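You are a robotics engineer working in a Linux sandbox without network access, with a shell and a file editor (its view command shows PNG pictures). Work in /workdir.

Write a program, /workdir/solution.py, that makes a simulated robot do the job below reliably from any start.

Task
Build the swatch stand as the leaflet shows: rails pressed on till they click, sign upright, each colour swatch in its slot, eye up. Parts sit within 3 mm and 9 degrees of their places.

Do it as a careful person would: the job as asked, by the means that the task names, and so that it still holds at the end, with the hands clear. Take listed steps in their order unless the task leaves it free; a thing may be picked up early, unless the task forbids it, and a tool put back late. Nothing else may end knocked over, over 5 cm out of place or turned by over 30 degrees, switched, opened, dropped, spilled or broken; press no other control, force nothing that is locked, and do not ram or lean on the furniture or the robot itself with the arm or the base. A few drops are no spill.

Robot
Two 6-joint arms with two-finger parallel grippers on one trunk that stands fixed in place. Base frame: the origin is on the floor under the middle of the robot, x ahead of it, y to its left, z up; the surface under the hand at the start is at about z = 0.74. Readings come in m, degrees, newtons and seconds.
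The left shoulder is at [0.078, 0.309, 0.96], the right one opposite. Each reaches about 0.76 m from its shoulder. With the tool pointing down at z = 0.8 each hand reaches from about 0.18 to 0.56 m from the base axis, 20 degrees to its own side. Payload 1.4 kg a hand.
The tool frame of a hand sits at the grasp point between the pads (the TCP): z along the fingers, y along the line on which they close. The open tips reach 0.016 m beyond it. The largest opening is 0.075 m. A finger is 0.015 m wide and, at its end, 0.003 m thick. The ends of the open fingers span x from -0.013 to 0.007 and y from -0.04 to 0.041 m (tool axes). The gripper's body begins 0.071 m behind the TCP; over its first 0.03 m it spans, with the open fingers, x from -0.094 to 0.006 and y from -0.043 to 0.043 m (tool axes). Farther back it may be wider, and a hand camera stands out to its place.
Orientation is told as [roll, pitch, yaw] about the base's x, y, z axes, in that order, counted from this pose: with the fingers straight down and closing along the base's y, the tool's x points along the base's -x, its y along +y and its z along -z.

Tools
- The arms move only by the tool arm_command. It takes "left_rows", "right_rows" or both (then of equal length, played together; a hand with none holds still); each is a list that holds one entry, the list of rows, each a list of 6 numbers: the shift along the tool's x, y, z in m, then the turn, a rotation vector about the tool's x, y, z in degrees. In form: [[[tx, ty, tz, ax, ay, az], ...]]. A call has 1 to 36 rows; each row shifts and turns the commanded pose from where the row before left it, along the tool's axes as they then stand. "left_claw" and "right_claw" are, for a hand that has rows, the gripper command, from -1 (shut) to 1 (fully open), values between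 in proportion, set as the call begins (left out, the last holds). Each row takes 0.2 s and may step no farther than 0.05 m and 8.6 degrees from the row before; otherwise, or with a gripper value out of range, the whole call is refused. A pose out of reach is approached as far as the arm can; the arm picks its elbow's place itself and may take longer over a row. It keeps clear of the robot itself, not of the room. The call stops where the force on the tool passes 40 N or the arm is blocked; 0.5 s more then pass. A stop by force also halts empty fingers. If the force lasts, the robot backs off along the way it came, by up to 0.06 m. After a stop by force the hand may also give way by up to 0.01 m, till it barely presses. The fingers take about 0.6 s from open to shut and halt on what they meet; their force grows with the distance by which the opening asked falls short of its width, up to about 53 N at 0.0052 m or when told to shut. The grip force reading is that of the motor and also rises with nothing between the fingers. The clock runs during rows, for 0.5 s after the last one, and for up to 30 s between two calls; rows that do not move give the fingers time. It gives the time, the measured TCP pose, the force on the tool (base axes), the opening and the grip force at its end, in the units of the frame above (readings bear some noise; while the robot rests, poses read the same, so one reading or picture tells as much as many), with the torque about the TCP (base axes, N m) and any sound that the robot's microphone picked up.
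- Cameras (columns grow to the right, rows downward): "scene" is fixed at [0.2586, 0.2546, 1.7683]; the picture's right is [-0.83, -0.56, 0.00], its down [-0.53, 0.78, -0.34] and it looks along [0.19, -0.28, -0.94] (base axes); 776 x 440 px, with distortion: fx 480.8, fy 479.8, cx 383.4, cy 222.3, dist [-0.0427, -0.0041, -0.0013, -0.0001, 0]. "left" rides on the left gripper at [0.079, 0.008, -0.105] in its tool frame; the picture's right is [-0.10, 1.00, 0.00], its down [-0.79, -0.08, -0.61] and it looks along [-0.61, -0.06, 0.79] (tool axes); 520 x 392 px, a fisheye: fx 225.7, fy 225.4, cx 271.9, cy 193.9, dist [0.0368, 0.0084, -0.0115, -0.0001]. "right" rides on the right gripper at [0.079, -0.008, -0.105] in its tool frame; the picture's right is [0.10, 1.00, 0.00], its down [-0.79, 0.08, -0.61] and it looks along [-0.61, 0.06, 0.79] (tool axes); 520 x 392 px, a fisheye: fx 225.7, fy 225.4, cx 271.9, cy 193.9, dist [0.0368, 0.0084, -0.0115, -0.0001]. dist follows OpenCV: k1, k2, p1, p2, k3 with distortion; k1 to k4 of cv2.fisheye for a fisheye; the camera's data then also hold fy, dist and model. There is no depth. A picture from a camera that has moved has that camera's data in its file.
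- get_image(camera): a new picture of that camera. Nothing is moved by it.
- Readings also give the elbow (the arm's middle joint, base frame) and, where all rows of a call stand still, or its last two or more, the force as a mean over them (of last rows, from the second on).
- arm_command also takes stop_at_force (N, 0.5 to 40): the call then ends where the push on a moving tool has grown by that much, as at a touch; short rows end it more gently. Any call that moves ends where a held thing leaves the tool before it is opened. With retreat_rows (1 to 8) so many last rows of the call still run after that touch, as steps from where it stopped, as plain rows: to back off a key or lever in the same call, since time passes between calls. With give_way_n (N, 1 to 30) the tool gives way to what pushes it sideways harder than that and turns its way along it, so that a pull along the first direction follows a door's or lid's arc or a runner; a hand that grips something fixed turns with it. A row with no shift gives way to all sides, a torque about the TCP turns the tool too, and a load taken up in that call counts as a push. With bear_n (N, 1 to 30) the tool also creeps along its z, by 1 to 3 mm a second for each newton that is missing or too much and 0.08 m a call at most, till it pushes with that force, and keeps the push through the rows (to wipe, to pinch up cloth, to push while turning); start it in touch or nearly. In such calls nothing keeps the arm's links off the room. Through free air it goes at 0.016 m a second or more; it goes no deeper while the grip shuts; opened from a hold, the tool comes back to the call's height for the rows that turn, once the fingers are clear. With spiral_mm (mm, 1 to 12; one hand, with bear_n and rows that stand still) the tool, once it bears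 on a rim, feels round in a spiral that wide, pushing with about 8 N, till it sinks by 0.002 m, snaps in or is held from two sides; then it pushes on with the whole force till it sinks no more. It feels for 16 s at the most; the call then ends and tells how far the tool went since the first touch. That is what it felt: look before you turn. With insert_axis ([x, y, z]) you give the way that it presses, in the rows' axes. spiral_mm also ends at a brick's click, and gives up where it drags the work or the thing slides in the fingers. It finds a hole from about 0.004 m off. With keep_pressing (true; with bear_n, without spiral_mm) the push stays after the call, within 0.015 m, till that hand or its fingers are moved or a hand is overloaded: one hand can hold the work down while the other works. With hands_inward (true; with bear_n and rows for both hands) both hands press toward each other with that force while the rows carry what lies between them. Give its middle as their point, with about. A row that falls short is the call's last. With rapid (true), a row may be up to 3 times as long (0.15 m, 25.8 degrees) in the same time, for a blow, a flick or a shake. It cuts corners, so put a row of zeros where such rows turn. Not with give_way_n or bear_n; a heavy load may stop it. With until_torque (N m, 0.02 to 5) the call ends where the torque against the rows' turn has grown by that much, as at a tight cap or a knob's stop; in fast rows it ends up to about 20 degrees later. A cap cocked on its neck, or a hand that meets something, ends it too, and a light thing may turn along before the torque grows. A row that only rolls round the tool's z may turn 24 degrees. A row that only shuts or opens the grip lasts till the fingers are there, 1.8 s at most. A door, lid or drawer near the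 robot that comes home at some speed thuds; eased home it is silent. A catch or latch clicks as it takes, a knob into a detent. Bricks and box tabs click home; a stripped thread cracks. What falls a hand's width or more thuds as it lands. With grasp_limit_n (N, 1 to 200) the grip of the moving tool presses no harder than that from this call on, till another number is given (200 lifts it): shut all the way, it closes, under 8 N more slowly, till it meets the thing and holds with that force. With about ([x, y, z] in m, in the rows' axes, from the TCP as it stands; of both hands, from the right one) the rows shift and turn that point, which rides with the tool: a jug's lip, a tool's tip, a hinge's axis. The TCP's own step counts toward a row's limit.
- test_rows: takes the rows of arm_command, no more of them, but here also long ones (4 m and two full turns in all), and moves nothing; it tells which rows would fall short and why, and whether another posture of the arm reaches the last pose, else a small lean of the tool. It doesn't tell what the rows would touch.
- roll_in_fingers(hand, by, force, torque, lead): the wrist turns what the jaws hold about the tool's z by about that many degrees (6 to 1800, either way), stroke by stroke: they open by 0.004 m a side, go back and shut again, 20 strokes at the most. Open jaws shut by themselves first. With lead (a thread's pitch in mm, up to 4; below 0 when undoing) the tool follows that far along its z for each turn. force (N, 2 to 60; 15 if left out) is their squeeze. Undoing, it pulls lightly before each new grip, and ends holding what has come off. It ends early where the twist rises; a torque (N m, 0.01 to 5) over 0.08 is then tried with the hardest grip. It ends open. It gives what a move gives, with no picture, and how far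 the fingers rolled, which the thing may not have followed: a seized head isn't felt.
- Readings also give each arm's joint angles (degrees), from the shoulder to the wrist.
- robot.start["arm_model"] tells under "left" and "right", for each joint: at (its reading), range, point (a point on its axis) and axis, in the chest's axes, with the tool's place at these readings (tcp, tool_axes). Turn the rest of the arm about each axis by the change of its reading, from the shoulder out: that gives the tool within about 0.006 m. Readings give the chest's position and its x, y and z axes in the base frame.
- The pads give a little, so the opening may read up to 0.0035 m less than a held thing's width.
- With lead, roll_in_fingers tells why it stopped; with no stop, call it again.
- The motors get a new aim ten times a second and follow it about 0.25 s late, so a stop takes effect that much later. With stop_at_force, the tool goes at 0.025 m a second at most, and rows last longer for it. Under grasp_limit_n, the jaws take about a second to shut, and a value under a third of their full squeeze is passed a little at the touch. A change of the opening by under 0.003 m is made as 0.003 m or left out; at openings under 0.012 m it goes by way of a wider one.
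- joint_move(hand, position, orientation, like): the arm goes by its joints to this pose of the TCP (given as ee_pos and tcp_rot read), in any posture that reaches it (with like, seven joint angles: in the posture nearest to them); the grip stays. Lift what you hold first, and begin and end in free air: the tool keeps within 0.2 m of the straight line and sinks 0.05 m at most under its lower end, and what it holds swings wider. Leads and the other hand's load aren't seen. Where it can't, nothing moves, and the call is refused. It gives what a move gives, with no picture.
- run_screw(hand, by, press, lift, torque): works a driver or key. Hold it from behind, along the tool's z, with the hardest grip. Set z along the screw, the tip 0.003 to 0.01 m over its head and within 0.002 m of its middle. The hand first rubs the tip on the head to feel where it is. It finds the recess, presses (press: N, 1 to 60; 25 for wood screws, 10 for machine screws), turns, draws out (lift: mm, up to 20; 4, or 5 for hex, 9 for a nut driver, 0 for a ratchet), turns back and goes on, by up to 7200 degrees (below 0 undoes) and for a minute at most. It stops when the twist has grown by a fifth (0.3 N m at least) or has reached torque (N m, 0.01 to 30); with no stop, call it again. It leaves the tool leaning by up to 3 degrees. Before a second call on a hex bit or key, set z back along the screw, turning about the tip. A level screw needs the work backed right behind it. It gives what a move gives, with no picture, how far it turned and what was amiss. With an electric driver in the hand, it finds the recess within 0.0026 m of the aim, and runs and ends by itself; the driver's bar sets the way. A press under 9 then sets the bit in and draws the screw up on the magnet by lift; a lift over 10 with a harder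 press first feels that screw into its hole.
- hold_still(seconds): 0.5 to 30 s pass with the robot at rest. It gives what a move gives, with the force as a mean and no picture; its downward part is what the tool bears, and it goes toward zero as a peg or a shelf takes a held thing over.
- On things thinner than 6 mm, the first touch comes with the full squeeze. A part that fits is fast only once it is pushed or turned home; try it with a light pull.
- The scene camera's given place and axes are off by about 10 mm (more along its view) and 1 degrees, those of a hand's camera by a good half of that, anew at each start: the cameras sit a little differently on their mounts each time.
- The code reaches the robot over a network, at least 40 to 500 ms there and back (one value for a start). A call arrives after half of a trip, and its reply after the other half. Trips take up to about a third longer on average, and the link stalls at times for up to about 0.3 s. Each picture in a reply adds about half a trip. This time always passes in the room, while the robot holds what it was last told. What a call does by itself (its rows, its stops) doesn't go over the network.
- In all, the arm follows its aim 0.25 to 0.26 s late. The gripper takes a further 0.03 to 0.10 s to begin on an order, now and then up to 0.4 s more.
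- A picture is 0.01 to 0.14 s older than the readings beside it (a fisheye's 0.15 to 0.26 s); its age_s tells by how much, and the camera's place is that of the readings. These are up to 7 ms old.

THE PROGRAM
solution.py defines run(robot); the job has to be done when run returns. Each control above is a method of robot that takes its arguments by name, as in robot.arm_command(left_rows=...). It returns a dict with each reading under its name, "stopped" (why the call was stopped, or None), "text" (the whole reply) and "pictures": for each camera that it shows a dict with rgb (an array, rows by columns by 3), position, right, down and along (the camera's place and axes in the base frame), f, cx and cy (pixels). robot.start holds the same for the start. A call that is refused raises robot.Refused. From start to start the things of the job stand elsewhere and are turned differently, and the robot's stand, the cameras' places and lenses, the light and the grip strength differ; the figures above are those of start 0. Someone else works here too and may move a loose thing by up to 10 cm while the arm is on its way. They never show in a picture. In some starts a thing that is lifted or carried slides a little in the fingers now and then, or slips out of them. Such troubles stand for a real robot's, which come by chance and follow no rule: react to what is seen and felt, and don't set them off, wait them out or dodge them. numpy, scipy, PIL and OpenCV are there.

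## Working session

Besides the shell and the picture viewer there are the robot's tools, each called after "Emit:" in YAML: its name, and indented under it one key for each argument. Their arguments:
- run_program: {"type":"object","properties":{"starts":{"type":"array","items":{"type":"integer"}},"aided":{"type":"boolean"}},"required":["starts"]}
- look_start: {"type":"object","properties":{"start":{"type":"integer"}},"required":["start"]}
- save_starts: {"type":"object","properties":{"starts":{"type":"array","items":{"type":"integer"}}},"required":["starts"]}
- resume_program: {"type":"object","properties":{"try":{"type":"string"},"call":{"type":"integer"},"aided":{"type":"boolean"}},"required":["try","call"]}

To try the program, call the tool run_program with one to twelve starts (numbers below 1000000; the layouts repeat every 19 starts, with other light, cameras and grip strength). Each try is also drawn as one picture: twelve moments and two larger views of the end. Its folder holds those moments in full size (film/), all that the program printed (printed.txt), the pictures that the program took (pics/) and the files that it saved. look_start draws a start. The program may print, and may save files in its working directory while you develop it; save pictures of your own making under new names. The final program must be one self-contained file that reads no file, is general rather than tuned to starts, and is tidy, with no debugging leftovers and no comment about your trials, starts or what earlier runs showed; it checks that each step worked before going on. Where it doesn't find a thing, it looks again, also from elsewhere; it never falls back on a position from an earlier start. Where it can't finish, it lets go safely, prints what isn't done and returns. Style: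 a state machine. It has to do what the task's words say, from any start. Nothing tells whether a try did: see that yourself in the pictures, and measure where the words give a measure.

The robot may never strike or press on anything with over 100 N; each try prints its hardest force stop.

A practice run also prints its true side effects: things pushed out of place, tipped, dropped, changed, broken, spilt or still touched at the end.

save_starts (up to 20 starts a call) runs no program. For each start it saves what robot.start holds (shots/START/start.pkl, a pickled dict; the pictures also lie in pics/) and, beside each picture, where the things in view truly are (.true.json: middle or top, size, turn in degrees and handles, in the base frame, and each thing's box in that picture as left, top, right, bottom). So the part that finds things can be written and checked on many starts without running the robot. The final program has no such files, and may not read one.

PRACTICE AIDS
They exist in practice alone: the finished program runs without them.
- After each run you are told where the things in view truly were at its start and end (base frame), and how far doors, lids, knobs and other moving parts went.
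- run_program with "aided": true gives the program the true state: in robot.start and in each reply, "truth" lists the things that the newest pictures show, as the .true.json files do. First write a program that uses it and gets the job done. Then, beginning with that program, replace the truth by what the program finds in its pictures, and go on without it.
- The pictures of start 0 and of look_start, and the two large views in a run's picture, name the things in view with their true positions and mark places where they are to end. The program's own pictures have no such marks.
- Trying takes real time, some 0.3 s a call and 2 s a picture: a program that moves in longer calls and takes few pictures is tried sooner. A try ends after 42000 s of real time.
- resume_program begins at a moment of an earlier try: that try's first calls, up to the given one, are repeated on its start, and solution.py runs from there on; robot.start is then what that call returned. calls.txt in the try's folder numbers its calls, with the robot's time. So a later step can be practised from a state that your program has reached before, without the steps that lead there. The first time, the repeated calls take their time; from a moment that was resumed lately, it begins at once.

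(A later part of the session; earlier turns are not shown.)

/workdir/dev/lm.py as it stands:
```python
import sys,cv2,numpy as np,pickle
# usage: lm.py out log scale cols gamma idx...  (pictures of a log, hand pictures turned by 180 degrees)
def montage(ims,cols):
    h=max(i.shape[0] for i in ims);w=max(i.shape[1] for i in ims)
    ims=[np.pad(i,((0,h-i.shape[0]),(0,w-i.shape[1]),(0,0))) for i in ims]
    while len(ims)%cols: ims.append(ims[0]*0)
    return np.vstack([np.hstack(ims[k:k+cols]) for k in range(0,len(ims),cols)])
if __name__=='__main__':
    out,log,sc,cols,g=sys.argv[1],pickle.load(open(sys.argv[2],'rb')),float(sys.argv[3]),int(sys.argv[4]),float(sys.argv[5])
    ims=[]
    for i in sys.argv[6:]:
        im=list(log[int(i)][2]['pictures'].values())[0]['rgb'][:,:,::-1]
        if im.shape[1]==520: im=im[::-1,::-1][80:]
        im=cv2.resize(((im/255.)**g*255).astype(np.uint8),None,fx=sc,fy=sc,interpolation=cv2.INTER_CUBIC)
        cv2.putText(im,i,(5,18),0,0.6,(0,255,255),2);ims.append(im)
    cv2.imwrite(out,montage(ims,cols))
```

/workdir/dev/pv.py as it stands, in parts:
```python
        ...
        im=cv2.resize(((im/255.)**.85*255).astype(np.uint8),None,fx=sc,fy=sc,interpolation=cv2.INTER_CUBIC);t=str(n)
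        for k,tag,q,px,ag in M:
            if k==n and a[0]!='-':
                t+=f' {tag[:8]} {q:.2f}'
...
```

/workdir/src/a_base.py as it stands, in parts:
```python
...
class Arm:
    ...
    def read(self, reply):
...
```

```bash
cd /workdir; awk '/== 105 pick/{p=1} /== 196 /{p=0} p' runs/021_start101/say.txt | cut -c1-150 | grep -v "felt\|^ *[0-9]* l to.*" | head -120
```

```text
== 105 pick t 220.4 cpu 33.62
  # grasp high rail 8.17 left 46 [  0.   22.  180.   20.  -12.    7.2]
   106 r to [ 330. -340.  930.] err [-1.4  0.7  2.9] [-0.1 -0.3 -0.3] F [2. 1. 1.] op 35.5
   see 108 tray+ 0.93 OK 463 d [1.3 1.4 1. ] [ 0.3 -0.2 -0. ]
   see 108 high rail 0.84 OK 355 d [-0.3  0.3 -0.3] [ 0.   0.  -0.1]
   see 110 tray+ 0.94 OK 393 d [0.9 0.  0.1] [ 0.1 -0.1 -0. ]
   see 110 high rail 0.71 OK 363 d [-0.3  0.2 -0.5] [ 0.1  0.1 -0.1]
   see 110 high rail 0.71 OK 365 d [-0.3  0.2 -0.4] [ 0.1  0.1 -0.1]
   see 110 high rail 0.71 OK 365 d [-0.3  0.2 -0.4] [ 0.1  0.1 -0.1]
   see 113 tray+ 0.94 OK 319 d [2.7 0.9 0.2] [ 0.2 -0.5 -0.1]
   see 113 high rail 0.7 OK 350 d [-0.2  0.1 -0.5] [0.  0.1 0. ]
   see 113 high rail 0.7 OK 348 d [-0.2  0.2 -0.7] [0.1 0.2 0.1]
   see 113 high rail 0.7 OK 348 d [-0.2  0.2 -0.7] [0.1 0.2 0.1]
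   116 l play  [634.1 369.9 777.1] F [5.7, -0.1, -0.4] op 21.6  
== 118 next_part t 245.4 cpu 34.75
== 118 carry t 245.4 cpu 34.76
   120 r to [ 420.2 -150.   849.2] err [1.3 0.6 0.9] [0.4 0.2 0.2] F [-1.  1.  1.] op 0.0
   see 121 tray+ 0.86 OK 1081 d [-1.1 -0.1 -1.1] [ 0.   0.2 -0. ]
   see 121 plinth+ 0.28 FAIL 715 d [0. 0. 0.] [0. 0. 0.]
   see 121 plinth+ 0.28 FAIL 715 d [0. 0. 0.] [0. 0. 0.]
   see 121 plinth+ 0.66 OK 765 d [-11.9 -16.8  -0.4] [-0.1  0.  -0.5]
   see 121 high rail 0.53 OK 150 d [1.9 2.6 1. ] [ 1.  -0.9 -0.1]
   see 121 high rail 0.52 OK 153 d [-5.1  2.8  0.9] [ 1.  -0.8  0.2]
   see 121 high rail 0.53 OK 153 d [-10.    2.2   1.3] [ 1.6 -0.9 -0.1]
   see 121 high rail 0.65 OK 135 d [-30.7   1.8   1.4] [ 1.8 -1.2 -0.6]
   see 122 plinth+ 0.78 OK 877 d [ 4.3 -0.3  0.4] [-0.3  0.  -0. ]
   see 122 high rail 0.51 OK 234 d [ 0.  -1.2 -0.4] [-1.6  0.4  0.8]
   see 122 high rail 0.6 OK 229 d [-5.6 -1.3 -0.5] [-1.7  0.5  0.8]
   see 122 high rail 0.6 OK 229 d [-5.6 -1.3 -0.4] [-1.7  0.5  0.8]
   see 122 high rail 0.6 OK 229 d [-5.7 -1.4 -0.4] [-1.7  0.5  0.8]
   see 124 tray+ 0.85 OK 1087 d [ 0.1  0.1 -0. ] [ 0. -0.  0.]
   see 124 plinth+ 0.66 OK 524 d [-0.  -0.2  0.2] [-0.  0.  0.]
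   see 124 plinth+ 0.66 OK 522 d [-0.1 -0.2  0.2] [-0.  0.  0.]
   see 124 plinth+ 0.75 OK 504 d [-23.   -0.1   0.1] [-0.  0. -0.]
   see 124 high rail 0.57 OK 225 d [ 3.  -1.1  0.3] [-0.1 -0.4 -0.3]
   see 124 high rail 0.57 OK 234 d [ 4.4 -0.8  0.1] [ 0.2 -0.1  0.1]
   see 124 high rail 0.56 OK 247 d [ 4.2 -1.2  0.6] [0.8 0.1 0.3]
   see 124 high rail 0.56 OK 248 d [ 4.4 -1.5  1. ] [1.4 0.4 0.7]
   see 125 plinth+ 0.66 OK 623 d [-0.8 -0.9 -0. ] [-0.2  0.1 -0.2]
   see 125 plinth+ 0.7 OK 602 d [-5.7 -1.  -0. ] [-0.1  0.1 -0.2]
   see 125 plinth+ 0.8 OK 677 d [33.7 -1.2 -0. ] [-0.1 -0.  -0.2]
   see 125 high rail 0.67 OK 229 d [-0.8  0.1  0.2] [ 0.   0.1 -0. ]
   see 125 high rail 0.67 OK 229 d [-1.   0.2  0.3] [-0.   0.2 -0. ]
   see 125 high rail 0.67 OK 229 d [-1.   0.2  0.3] [-0.   0.2  0. ]
   see 125 high rail 0.68 OK 232 d [31.8 -0.2  0.8] [-0.  -0.1  0.1]
== 125 insert t 256.1 cpu 37.82
   see 127 plinth+ 0.81 OK 774 d [-1.1  0.9 -0.3] [0.  0.2 0.2]
   see 127 high rail 0.77 OK 229 d [-0.1  0.   0. ] [ 0.  0. -0.]
  # off [-4.5  5.3 14.2  1.1  0.5 -0.4]
   130 l play  [444.6 -39.2 797.7] F [-0.2, -0.4, -1.3] op 21.6  ['left hand out of reach, approached as far as the arm can: row 4 (row 4: the arm wou
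  # in [-3.6  2.3 12.3  0.9  0.9  0.2]
== 130 feel t 264.6 cpu 38.07
   131 l play  [444.6 -39.2 797.6] F [0.8, -1.1, -0.9] op 21.6  ['left hand out of reach, approached as far as the arm can: row 1 (row 1: the arm woul
   132 l play  [444.6 -39.1 797.6] F [0.2, -1.1, -0.9] op 21.6  ['left hand out of reach, approached as far as the arm can: row 1 (row 1: the arm woul
   133 l play  [444.6 -39.1 797.5] F [0.7, -1.4, -0.8] op 21.6  ['left hand out of reach, approached as far as the arm can: row 1 (row 1: the arm woul
   134 l play  [444.6 -39.  797.5] F [0.5, -0.6, -1.0] op 21.6  ['left hand out of reach, approached as far as the arm can: row 1 (row 1: the arm woul
   135 l play  [444.6 -38.9 797.5] F [0.5, -1.3, -1.1] op 21.6  ['left hand out of reach, approached as far as the arm can: row 1 (row 1: the arm woul
   136 l play  [444.6 -38.9 797.3] F [0.9, -0.8, -0.4] op 21.6  ['left hand out of reach, approached as far as the arm can: row 1 (row 1: the arm woul
   137 l play  [444.6 -38.8 797.3] F [0.7, -1.6, -1.5] op 21.6  ['left hand out of reach, approached as far as the arm can: row 1 (row 1: the arm woul
   138 l play  [444.6 -38.8 797.3] F [1.3, -2.0, -0.2] op 21.6  ['left hand out of reach, approached as far as the arm can: row 1 (row 1: the arm woul
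   139 l play  [444.6 -38.8 797.2] F [0.5, -0.8, -1.6] op 21.6  ['left hand out of reach, approached as far as the arm can: row 1 (row 1: the arm woul
  # TROUBLE the high rail does not go in
== 139 back_off t 272.8 cpu 38.24
   140 r to [ 330. -340.  930.] err [-0.7 -2.5 -3.6] [-0.2  0.9  0.1] F [ 0.  0. -0.] op 0.0
== 142 search t 282.3 cpu 38.3
== 142 draw_plinth t 282.3 cpu 38.3
  # room 21.66 0.15 0.29
  # plan plinth right 15 15 [ 2.  78.5 30.7] [-0.3  0.  -0.9] [365.   5.]
   143 r to [405.1 -81.5 856. ] err [0.9 2.1 1.2] [ 0.2 -0.3 -0.1] F [-1. -0.  1.] op 39.9
   see 144 plinth+ 0.66 OK 1029 d [-0.3  2.2  0.2] [0.2 0.  0.2]
   see 144 plinth+ 0.67 OK 1046 d [4.5 2.1 0.4] [ 0.1 -0.2  0.1]
   see 144 plinth+ 0.68 OK 972 d [-15.4   2.2   0.1] [0.1 0.1 0.3]
   145 r to [405.2 -81.5 796. ] err [ 0.3  1.3 -3.5] [ 0.2 -0.2  0.2] F [-0.  0.  1.] op 39.9
   see 146 plinth+ 0.66 OK 843 d [ 0.1  2.1 -0.1] [ 0.2 -0.   0.2]
   see 146 plinth+ 0.65 OK 862 d [ 3.4  2.1 -0. ] [ 0.1 -0.1  0.1]
   see 146 plinth+ 0.65 OK 858 d [ 3.7  2.1 -0.1] [0.1 0.  0.2]
   147 r to [405.4 -81.2 795.9] err [-0.1 -0.  -0.9] [ 0.1 -0.1  0.1] F [-1. -0. -1.] op 39.9
   148 r to [405.4 -81.3 770.9] err [2.  1.4 2. ] [ 0.3 -0.1  0. ] F [-0. -0.  0.] op 39.9
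   see 149 plinth+ 0.62 OK 644 d [-0.3  1.2 -0.3] [ 0. -0.  0.]
   see 149 plinth+ 0.41 OK 735 d [ 2.2  2.7 -1.1] [-0.  -0.2 -0.3]
   see 149 plinth+ 0.6 OK 670 d [ 3.9  1.2 -0.3] [-0.1 -0.   0.1]
   150 r to [405.2 -81.2 770.9] err [-0.8 -0.6  0.6] [-0.1 -0.  -0. ] F [2. 1. 2.] op 39.9
   151 r play  [404.4 -80.9 771.6] F [-1.1, -1.3, 0.7] op 17.9  
   152 r to [362.1 -73.5 772.3] err [ 2.4 10.8 -0.5] [ 1.6 -0.8  0.4] F [ 1.  5. -3.] op 17.9
   153 r play  [363.8 -61.2 771.6] F [0.0, 0.4, 0.2] op 39.8  
   154 r to [363.8 -61.2 831.6] err [-1.3 -0.7 -0.8] [0.  0.2 0.1] F [-0. -0. -0.] op 39.8
   see 155 plinth+ 0.67 OK 1031 d [3.7 1.1 1.2] [ 0.2  0.  -0.4]
   see 155 plinth+ 0.67 OK 1029 d [3.7 1.1 1.2] [ 0.2  0.  -0.4]
   see 155 plinth+ 0.67 OK 1041 d [3.8 1.1 1.2] [ 0.2  0.  -0.4]
   156 r to [ 330. -340.  930.] err [-0.6  1.5 -0.1] [-0.2 -0.1 -0.4] F [ 2.  1. -0.] op 39.8
== 156 draw_plinth t 308.8 cpu 41.1
  # room 21.7 10.86 0.0
== 156 next_part t 308.8 cpu 41.36
== 156 carry t 308.8 cpu 41.36
   158 r to [ 392.1 -175.5  861. ] err [0.7 0.3 1.2] [0.3 0.2 0.1] F [ 0.  0. -0.] op 0.0
   see 159 tray+ 0.86 OK 1087 d [-1.3 -0.6 -1.2] [-0.1  0.2 -0. ]
   see 159 plinth+ 0.62 OK 534 d [-0.3 -0.3 -0.5] [-0.1 -0.   0.2]
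   see 159 plinth+ 0.63 OK 524 d [-0.3 -0.3 -0.5] [-0.1 -0.   0.2]
   see 159 plinth+ 0.79 OK 482 d [-37.4  -0.4  -0.5] [-0.1 -0.   0.2]
   see 159 high rail 0.61 OK 124 d [ 2.5 -0.1  0.3] [ 0.1 -0.4 -0.1]
   see 159 high rail 0.61 OK 125 d [2.8 0.5 0.3] [ 0.8 -0.3 -0.1]
   see 159 high rail 0.64 OK 123 d [2.7 0.3 0.5] [ 1.2 -0.3  0. ]
   see 159 high rail 0.63 OK 123 d [ 2.6 -0.1  0.7] [ 1.5 -0.2  0.2]
   see 160 plinth+ 0.72 OK 560 d [-1.  -1.3  0.4] [-0.2  0.1 -0.2]
   see 160 plinth+ 0.79 OK 527 d [-5.2 -1.3  0.3] [-0.2  0.1 -0.2]
   see 160 high rail 0.62 OK 229 d [ 0.   0.1 -0.1] [ 0.  -0.2 -0.1]
   see 160 high rail 0.62 OK 228 d [ 0.1  0.1 -0.1] [ 0.1 -0.2 -0.1]
   see 160 high rail 0.62 OK 227 d [ 0.1  0.1 -0.1] [ 0.1 -0.2 -0.1]
   see 160 high rail 0.62 OK 227 d [ 0.1  0.1 -0.1] [ 0.1 -0.2 -0.1]
   see 162 tray+ 0.86 OK 1083 d [-0.2 -0.1 -0.2] [-0.  0. -0.]
   see 162 plinth+ 0.69 OK 335 d [0.4 0.  0.2] [-0.  0.  0.]
   see 162 plinth+ 0.74 OK 343 d [3.5 0.  0.2] [-0. -0. -0.]
   see 162 plinth+ 0.74 OK 337 d [3.7 0.1 0.2] [-0.  0. -0.]
   see 162 high rail 0.61 OK 129 d [1.4 1.1 0.1] [ 0.3 -0.2  0. ]
   see 162 high rail 0.61 OK 129 d [1.2 0.9 0.3] [ 0.6 -0.2  0.1]
   see 162 high rail 0.62 OK 128 d [1.1 0.5 0.7] [1.  0.1 0.5]
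   see 162 high rail 0.61 OK 130 d [0.8 0.1 1. ] [1.4 0.1 0.5]
   see 163 plinth+ 0.81 OK 984 d [-1.3 -1.1  0.4] [-0.2  0.1 -0. ]
   see 163 high rail 0.78 OK 229 d [0.  0.  0.1] [-0.  -0.1 -0. ]
== 163 insert t 320.0 cpu 43.84
```

View /workdir/runs/021_start101/film.png

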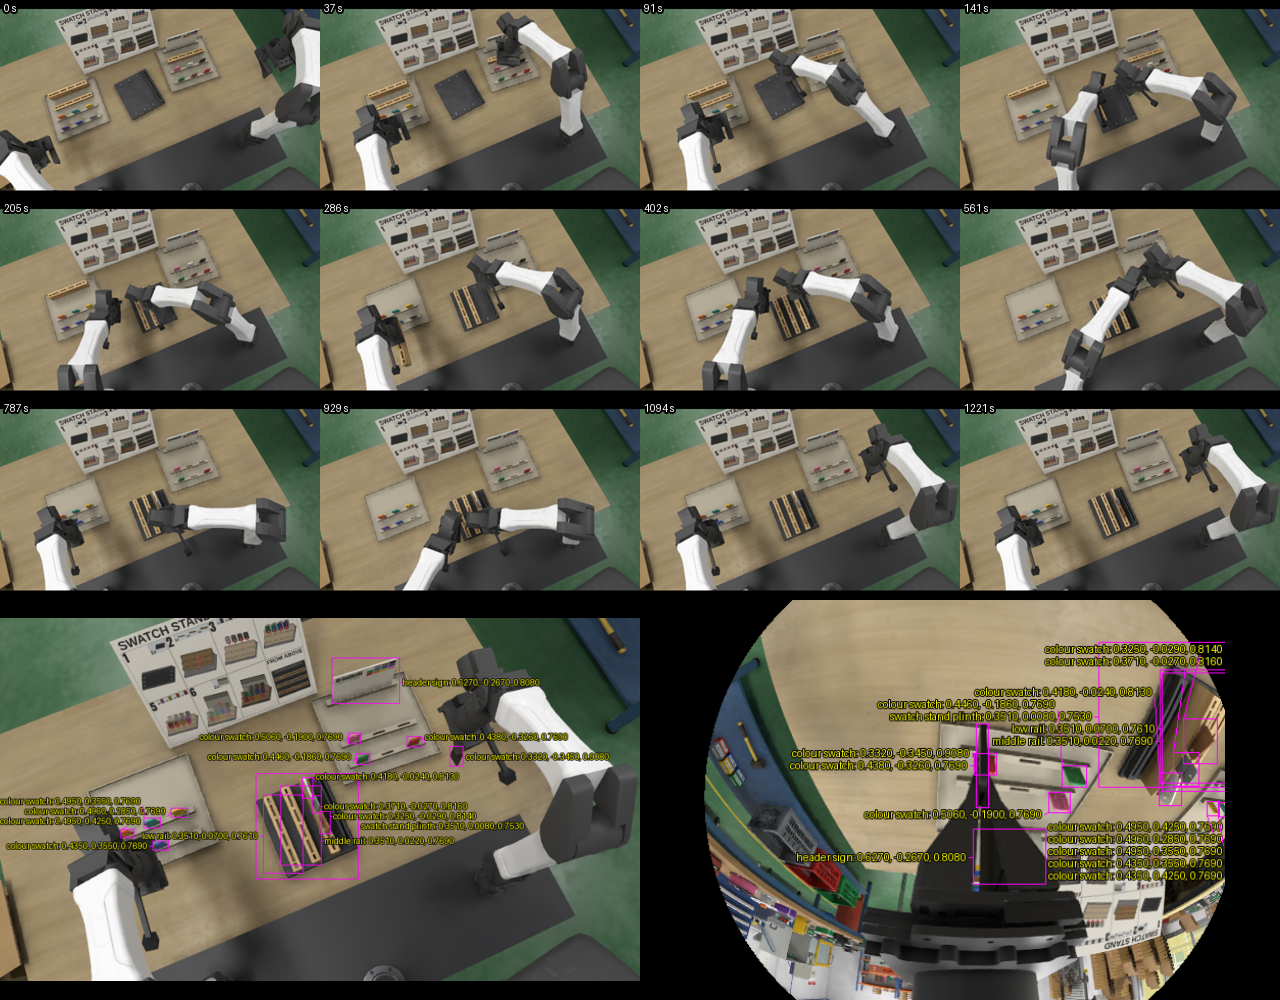

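```bash
cd /workdir; cat > dev/pv.tmp <<'E'
E
python3 - <<'E'
f='/workdir/dev/pv.py';s=open(f).read()
s=s.replace("        for k,tag,q,px,ag in M:\n","        for k,tag,q,px,ag in {m[1]:m for m in sorted((m for m in M if m[0]==n),key=lambda m:m[2])}.values():\n")
open(f,'w').write(s)
E
python3 dev/pv.py 021_start101 2 2 0,0,520,300 104 121 125 144 159 160
```

```text
Traceback (most recent call last):
  File "/workdir/dev/pv.py", line 21, in <module>
    n=abs(int(a));p=list(P[n].values())[0];im=cv2.imdecode(p['rgb'],1)[:,:,::-1]
                         ~^^^
KeyError: 104
```

View /workdir/v/a.png

```text
The path /workdir/v/a.png does not exist. Please provide a valid path.
```

```bash
cd /workdir; python3 dev/pv.py 021_start101 2 2 0,0,520,300 105 121 125 144 159 160
```

```text
(no output)
```

View /workdir/v/a.png

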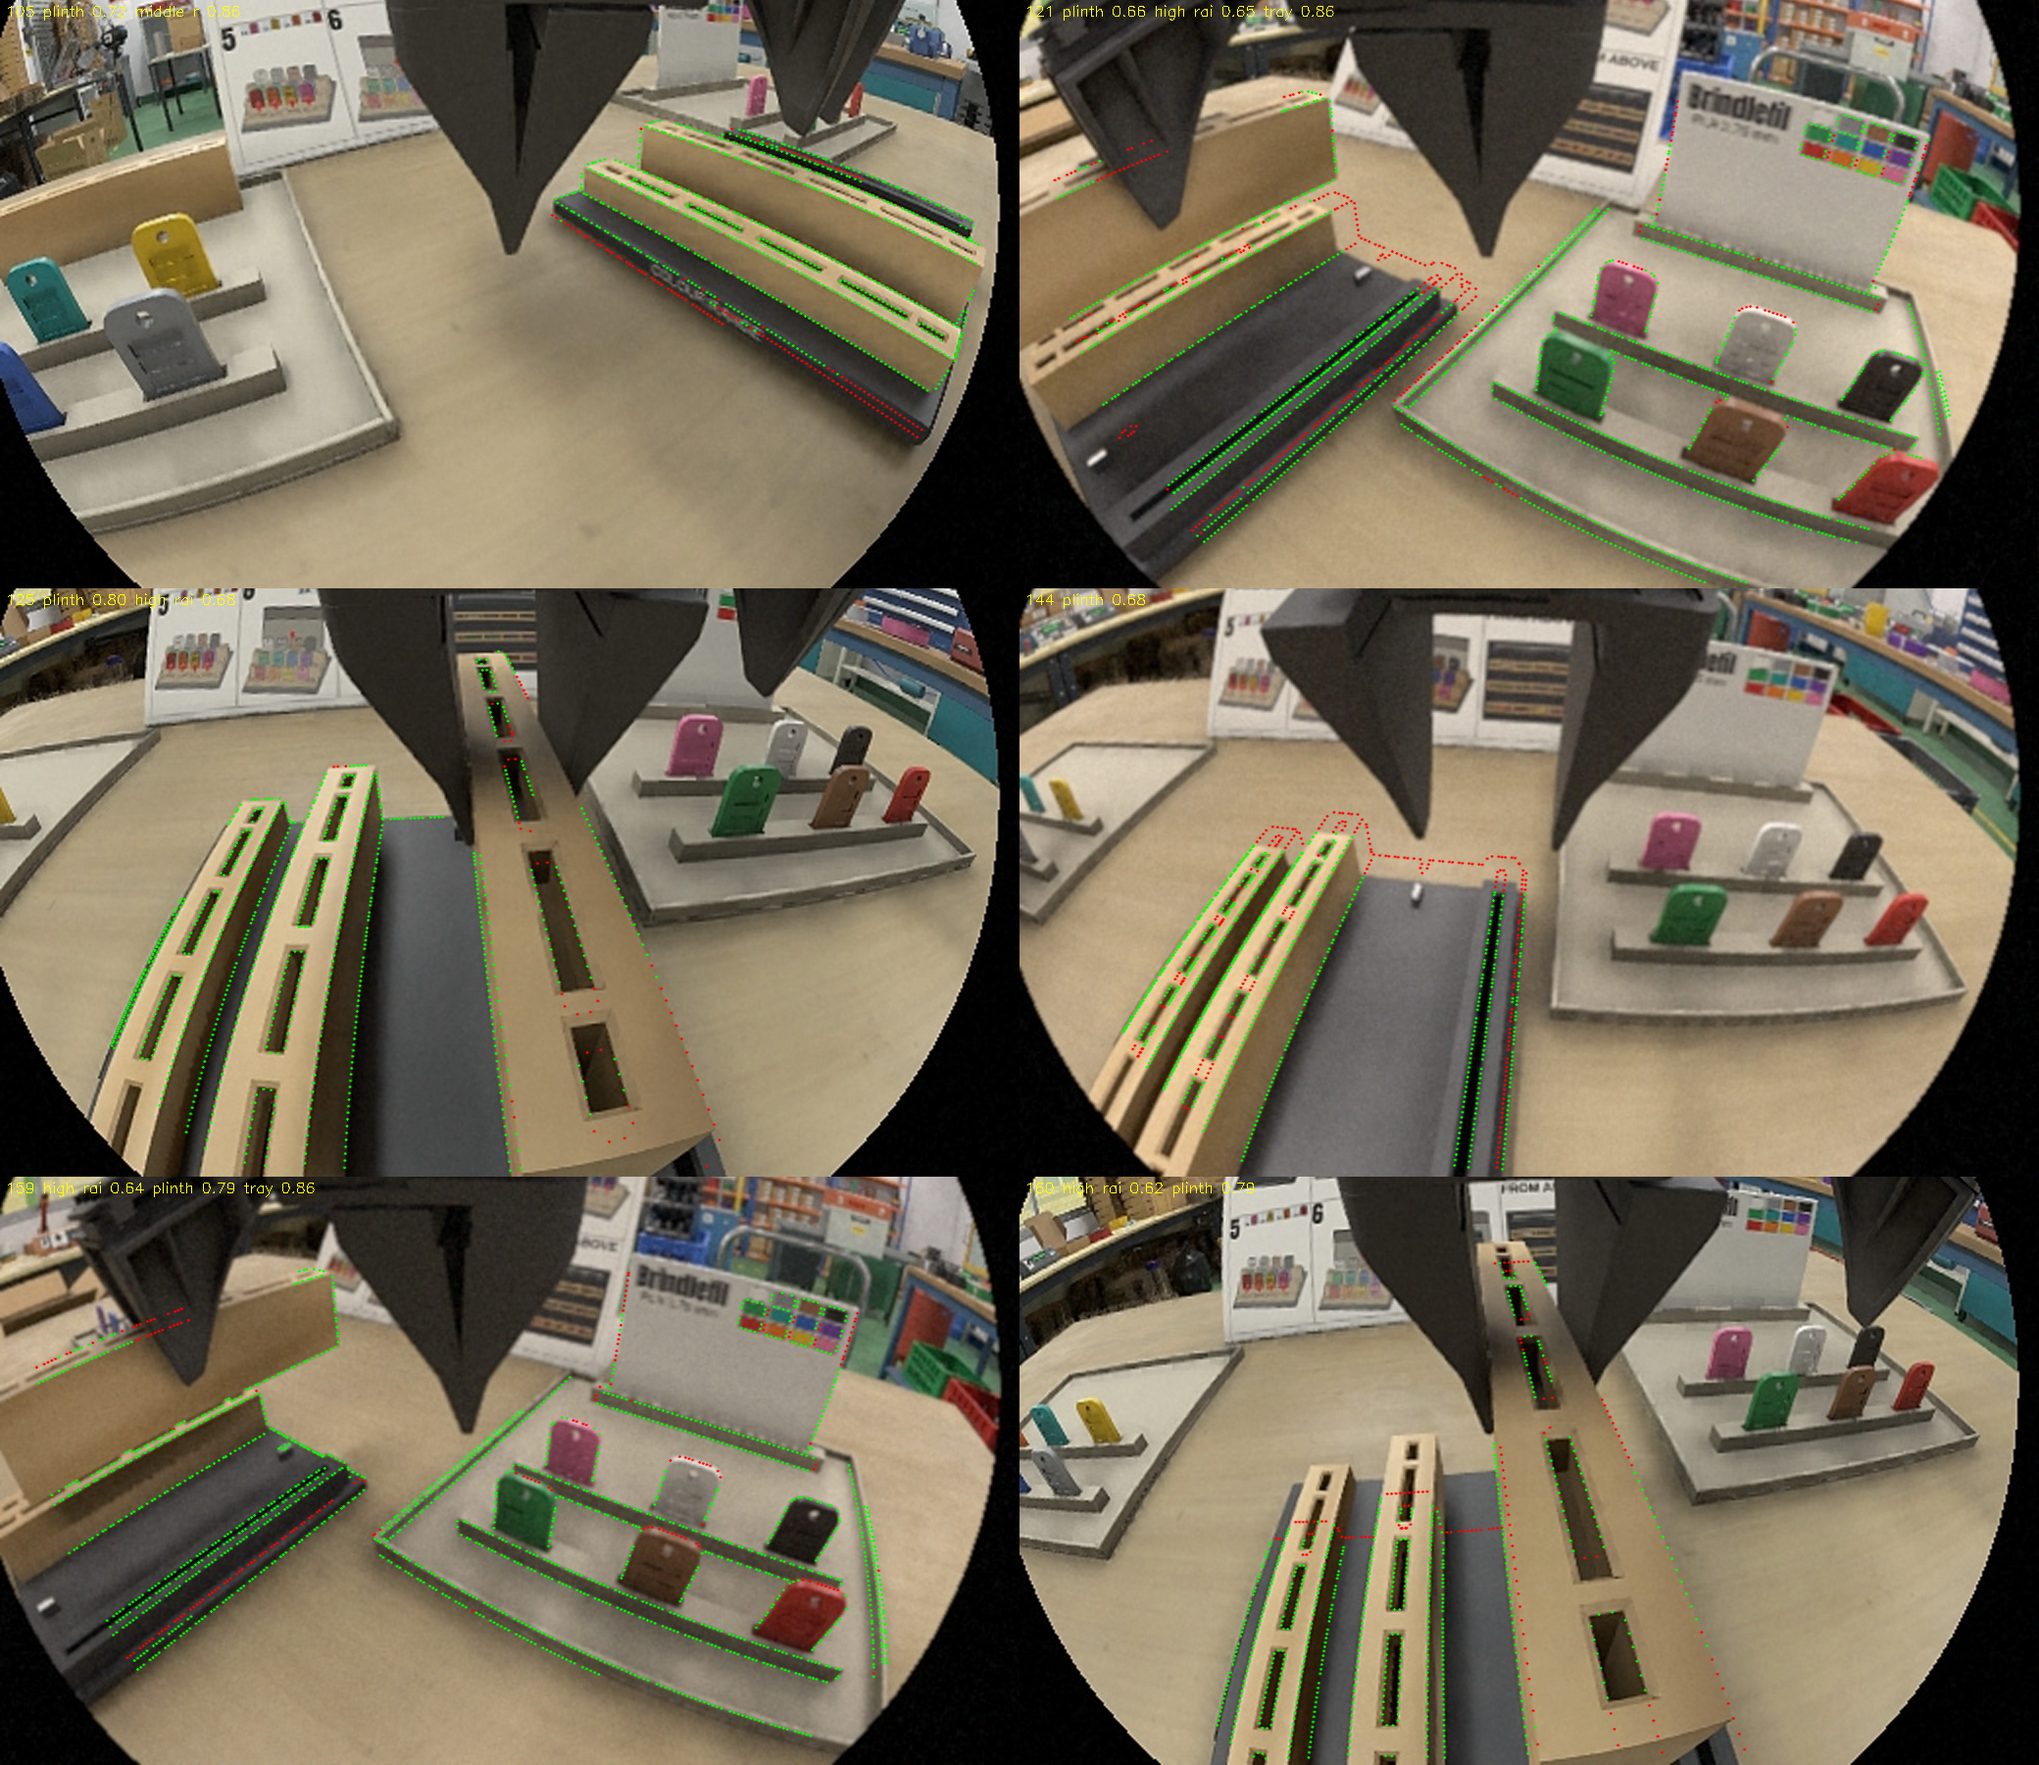

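```bash
cd /workdir; grep -n "see.*plinth" runs/021_start105/say.txt | awk '{printf "%s:%s ",$3,$5}' | cut -c1-1500; echo; awk '/== 183 pick/{p=1} /== 214 /{p=0} p' runs/021_start105/say.txt | cut -c1-130 | grep -v "felt\|^ *[0-9]* l to.*" | tail -42;  python3 dev/pv.py 021_start105 2 2 0,0,520,300 83 112 183 202 206 212
```

```text
29:0.88 32:0.86 34:0.89 37:0.79 43:0.78 46:0.79 48:0.76 51:0.71 51:0.71 51:0.71 56:0.8 69:0.77 70:0.88 72:0.76 73:0.83 75:0.82 83:0.74 97:0.51 97:0.5 97:0.49 98:0.9 100:0.52 100:0.52 100:0.52 101:0.89 103:0.88 112:0.5 112:0.5 112:0.51 118:0.61 120:0.0 123:0.67 139:0.79 140:0.88 142:0.76 143:0.92 145:0.91 158:0.51 158:0.51 158:0.51 171:0.71 171:0.7 171:0.71 172:0.88 174:0.73 175:0.87 177:0.88 183:0.51 183:0.51 183:0.51 199:0.55 199:0.55 199:0.55 200:0.84 202:0.55 202:0.55 202:0.55 203:0.86 205:0.85 212:0.49 212:0.49 212:0.49 216:0.83 218:0.74 221:0.8 224:0.6 226:0.87 229:0.5 231:0.48 233:0.84 236:0.53 239:0.84 241:0.68 244:0.65 246:0.66 248:0.69 251:0.0 254:0.46 256:0.58 259:0.44 261:0.47 263:0.0 266:0.45 280:0.53 280:0.54 280:0.53 281:0.84 283:0.54 283:0.54 283:0.54 284:0.89 286:0.87 294:0.51 294:0.52 294:0.52 308:0.58 308:0.58 308:0.58 309:0.79 311:0.57 311:0.57 311:0.58 312:0.83 314:0.84 322:0.53 322:0.53 322:0.53 338:0.51 338:0.51 338:0.51 339:0.7 339:0.7 339:0.7 341:0.53 341:0.53 341:0.53 342:0.71 342:0.71 342:0.71 344:0.73 350:0.48 350:0.49 350:0.49 365:0.67 365:0.67 365:0.67 366:0.78 368:0.67 368:0.67 368:0.67 369:0.76 371:0.76 378:0.49 378:0.49 378:0.49 391:0.73 392:0.78 394:0.73 395:0.79 397:0.8 405:0.53 405:0.53 405:0.53 418:0.77 419:0.74 421:0.76 422:0.79 424:0.8 431:0.55 431:0.55 431:0.55 444:0.5 444:0.49 444:0.5 445:0.63 445:0.63 445:0.63 447:0.51 447:0.51 447:0.51 448:0.65 448:0.65 448:0.65 450:0.65 450:0.65 450:0.65 458:0.52 458:0.52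 458:0.53 473:0.65 473:0.65 4

   see 199 plinth+ 0.55 OK 1169 d [-1.4 -0.4 -0.2] [-0.1  0.2  0. ]
   see 199 plinth+ 0.55 OK 1172 d [-1.4 -0.4 -0.2] [-0.1  0.2  0. ]
   see 199 plinth+ 0.55 OK 1170 d [-1.4 -0.4 -0.2] [-0.1  0.2  0. ]
   see 199 grey swatch 0.27 FAIL 35 d [0. 0. 0.] [0. 0. 0.]
   see 199 grey swatch 0.26 FAIL 35 d [0. 0. 0.] [0. 0. 0.]
   see 199 grey swatch 0.28 FAIL 35 d [0. 0. 0.] [0. 0. 0.]
   see 199 grey swatch 0.5 OK 45 d [  8.2  -2.  -48. ] [-2.5  3.6 -3.6]
   see 200 plinth+ 0.84 OK 1129 d [-1.3  0.6  0.6] [ 0.1  0.1 -0.2]
   see 200 grey swatch 0.43 OK 43 d [ 0.7 -1.1  0.7] [2.3 1.6 1.8]
   201 r to [342.  -14.1 911. ] err [-1.3  0.6 -0.2] [-0.   0.3  0.3] F [ 1.  2. -1.] op 3.1
   see 202 plinth+ 0.55 OK 1161 d [-0.  0. -0.] [-0.  0.  0.]
   see 202 plinth+ 0.55 OK 1167 d [ 0.1  0.  -0. ] [-0.  0.  0.]
   see 202 plinth+ 0.55 OK 1169 d [ 0.1  0.  -0. ] [-0.  0.  0.]
   see 202 grey swatch 0.3 FAIL 44 d [0. 0. 0.] [0. 0. 0.]
   see 202 grey swatch 0.55 OK 43 d [11.4 -2.7 -6.2] [-1.  -1.2 -0.2]
   see 202 grey swatch 0.57 OK 36 d [11.7 -4.4 -7.2] [-2.2  0.8 -0.4]
   see 202 grey swatch 0.52 OK 36 d [11.3 -3.5 -6.4] [-2.1 -0.8  0.3]
   see 203 plinth+ 0.86 OK 981 d [ 0.8 -1.2  0.3] [-0.1 -0.1 -0.1]
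   see 203 grey swatch 0.39 FAIL 42 d [0. 0. 0.] [0. 0. 0.]
== 203 insert t 473.0 cpu 56.36
   204 r to [333.7 -14.6 905.7] err [-0.8 -0.3 -0.8] [-0.2  0.1  0.1] F [2. 2. 0.] op 3.1
   see 205 plinth+ 0.85 OK 1065 d [-1.3  1.3  0.5] [0.2 0.2 0.1]
   see 205 grey swatch 0.24 FAIL 42 d [0. 0. 0.] [0. 0. 0.]
  # off [-0.1  1.7 12.8  0.4  0.1 -0. ]
   206 r to [333.6 -14.7 905.7] err [-0.3 -0.5  0.4] [-0.   0.  -0.1] F [ 0.  1. -0.] op 3.1
   207 r to [333.6 -14.7 891.7] err [1.2 0.9 0.7] [ 0.3  0.1 -0.2] F [ 0. -1.  1.] op 3.1
  # in [-1.  -1.4  0.6 -0.3 -0.1 -0.2]
== 207 feel t 481.4 cpu 56.63
== 207 release t 481.4 cpu 56.63
   208 r to [334.7 -13.8 891.7] err [ 1.   0.4 -0.6] [ 0.2 -0.  -0.1] F [1. 1. 1.] op 3.1
  # let go [-2.  -2.1 -0.6 -0.5 -0.1 -0.3]
   209 r play  [335.5 -13.6 890.5] F [0.2, 0.1, -0.6] op 18.0  
   210 r to [335.5 -13.6 935.5] err [ 0.5  0.1 -0.6] [ 0.2 -0.  -0. ] F [ 0.  1. -2.] op 18.0
== 210 check t 486.2 cpu 56.64
   see 212 plinth+ 0.49 OK 1251 d [-0.7  0.  -0.5] [0.  0.1 0. ]
   see 212 plinth+ 0.49 OK 1251 d [-0.7  0.  -0.5] [0.  0.1 0. ]
   see 212 plinth+ 0.49 OK 1257 d [-0.7 -0.  -0.5] [0.  0.2 0. ]
   see 212 grey swatch 0.09 FAIL 26 d [0. 0. 0.] [0. 0. 0.]
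  # left 0.0 [ 0.  0. -0.  0.  0.  0.]
  # TROUBLE the grey swatch is not in its place
== 212 back_off t 488.3 cpu 57.38
   214 r to [ 330. -340.  930.] err [ 0.9 -1.2  0.9] [0.2 0.  0.1] F [2. 0. 0.] op 18.0Traceback (most recent call last):
  File "/workdir/dev/pv.py", line 21, in <module>
    n=abs(int(a));p=list(P[n].values())[0];im=cv2.imdecode(p['rgb'],1)[:,:,::-1]
                         ~^^^
KeyError: 206
```

View /workdir/v/a.png

```text
The path /workdir/v/a.png does not exist. Please provide a valid path.
```

```bash
cd /workdir; sed -i 's/n=abs(int(a));p=list/n=min(P,key=lambda k:abs(k-abs(int(a))));p=list/' dev/pv.py; python3 dev/pv.py 021_start105 2 2 0,0,520,300 112 183 199 200 203 484
```

```text
(no output)
```

View /workdir/v/a.png

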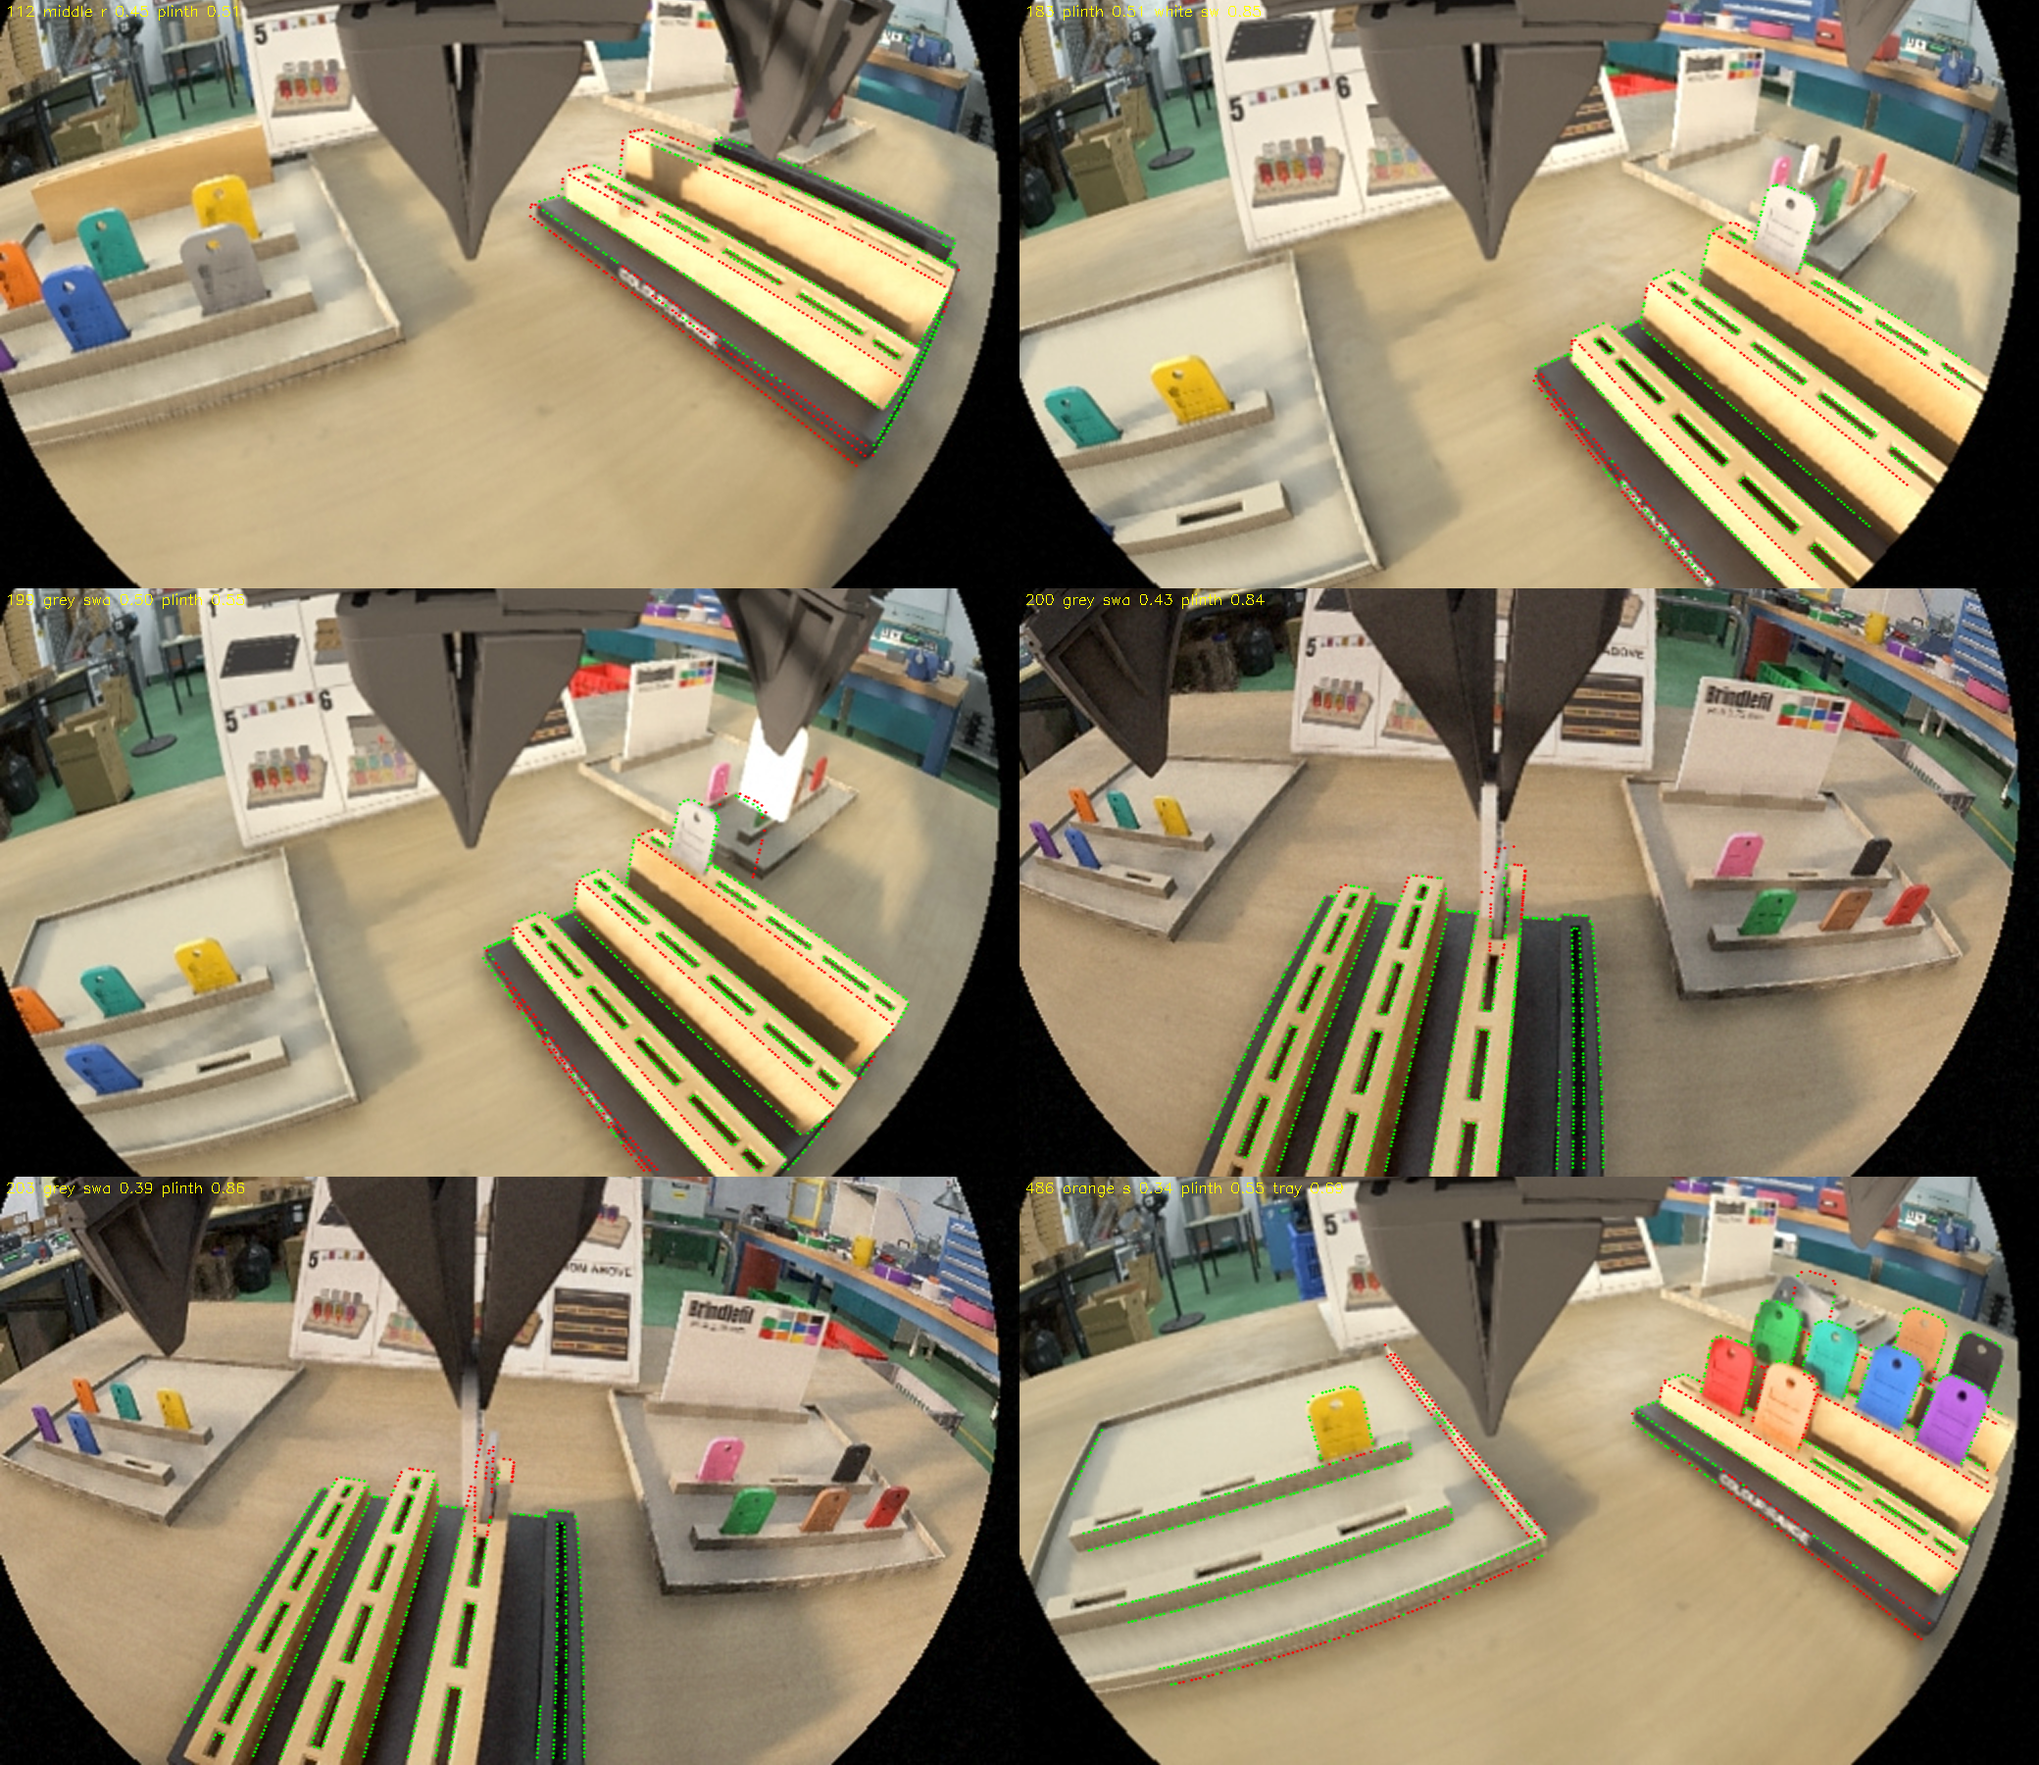

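```bash
cd /workdir; for s in 100 101 102 103 104 105 106 107; do grep "# \['" runs/021_start$s/say.txt | sed 's/.*\] \[\[/[[/;s/\.0//g'; done; grep -n "hunt.*tray" runs/021_start10?/say.txt | cut -c1-120; python3 dev/pv.py 021_start105 1.9 2 0,0,520,300 -8 -16 -10 -18 021_start106 -8 73
```

```text
[[93, 88, 81], [54, 70, 116], [85, 57, 104], [138, 104, 24], [39, 96, 90], [162, 77, 31]]
[[138, 52, 43], [106, 76, 54], [60, 99, 60], [43, 37, 32], [155, 147, 134], [146, 70, 90]]
[[100, 96, 85], [59, 73, 114], [95, 66, 101], [122, 94, 20], [38, 94, 83], [173, 81, 32]]
[[133, 49, 40], [101, 71, 50], [52, 93, 52], [42, 38, 32], [166, 158, 142], [147, 72, 90]]
[[71, 70, 64], [42, 57, 94], [71, 47, 90], [136, 103, 20], [34, 87, 82], [146, 67, 25]]
[[118, 38, 31], [93, 63, 42], [42, 84, 45], [37, 32, 27], [149, 139, 125], [133, 65, 82]]
[[78, 75, 68], [44, 60, 103], [73, 48, 87], [121, 93, 17], [37, 90, 83], [158, 73, 27]]
[[119, 36, 29], [90, 61, 41], [40, 82, 43], [36, 32, 27], [155, 146, 133], [135, 65, 82]]
[[76, 75, 70], [30, 44, 85], [63, 39, 81], [122, 95, 23], [29, 72, 67], [144, 68, 25]]
[[107, 35, 26], [88, 59, 38], [39, 80, 43], [35, 31, 25], [145, 137, 120], [137, 66, 82]]
[[143, 132, 120], [66, 95, 160], [116, 73, 137], [225, 169, 23], [47, 141, 126], [233, 107, 34]]
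[[190, 55, 42], [143, 95, 62], [59, 129, 67], [37, 32, 28], [137, 129, 118], [149, 72, 89]]
[[108, 100, 89], [68, 78, 110], [98, 69, 104], [163, 123, 26], [51, 105, 98], [171, 85, 37]]
[[139, 50, 39], [110, 76, 52], [68, 108, 63], [43, 38, 32], [172, 154, 132], [175, 86, 98]]
[[62, 60, 51], [32, 46, 79], [72, 46, 79], [120, 92, 19], [28, 72, 65], [147, 71, 28]]
[[111, 35, 28], [81, 55, 36], [40, 89, 46], [34, 31, 26], [139, 132, 116], [145, 70, 87]]
runs/021_start100/say.txt:14:   hunt 12 tray 1.38 [529.4 349.3 740. ] -4.26 up [-0.  0.  1.]
runs/021_start100/say.txt:23:   hunt 19 tray 1.27 [ 509.6 -258.4  740. ] -3.31 up [-0.  0.  1.]
runs/021_start101/say.txt:14:   hunt 12 tray 1.31 [535.3 352.2 740. ] -4.3 up [0. 0. 1.]
runs/021_start101/say.txt:23:   hunt 19 tray 1.35 [ 525.1 -256.2  740. ] -1.65 up [-0.  0.  1.]
runs/021_start102/say.txt:14:   hunt 12 tray 1.39 [563.3 348.4 740. ] 8.18 up [-0. -0.  1.]
runs/021_start102/say.txt:23:   hunt 19 tray 1.37 [ 571.5 -258.7  740. ] -2.42 up [0. 0. 1.]
runs/021_start103/say.txt:14:   hunt 12 tray 1.41 [561.6 371.9 740. ] 2.59 up [-0. -0.  1.]
runs/021_start103/say.txt:23:   hunt 19 tray 1.41 [ 569.4 -255.9  740. ] -1.54 up [0. 0. 1.]
runs/021_start104/say.txt:14:   hunt 12 tray 1.33 [575.3 242.7 740. ] 5.69 up [0. 0. 1.]
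runs/021_start104/say.txt:23:   hunt 19 tray 1.32 [ 564.4 -350.8  740. ] 2.04 up [-0.  0.  1.]
runs/021_start105/say.txt:14:   hunt 12 tray 1.21 [524.1 328.7 740. ] -4.76 up [0. 0. 1.]
runs/021_start105/say.txt:23:   hunt 19 tray 1.19 [ 516. -255.  740.] 0.1 up [-0. -0.  1.]
runs/021_start106/say.txt:14:   hunt 12 tray 1.27 [520.7 341.6 740. ] -1.72 up [ 0. -0.  1.]
runs/021_start106/say.txt:23:   hunt 19 tray 1.33 [ 516.  -256.4  740. ] -2.22 up [-0.  0.  1.]
runs/021_start107/say.txt:14:   hunt 12 tray 1.38 [565.4 278.5 740. ] 3.56 up [-0.  0.  1.]
runs/021_start107/say.txt:23:   hunt 19 tray 1.33 [ 565.6 -339.5  740. ] 1.81 up [-0. -0.  1.]
```

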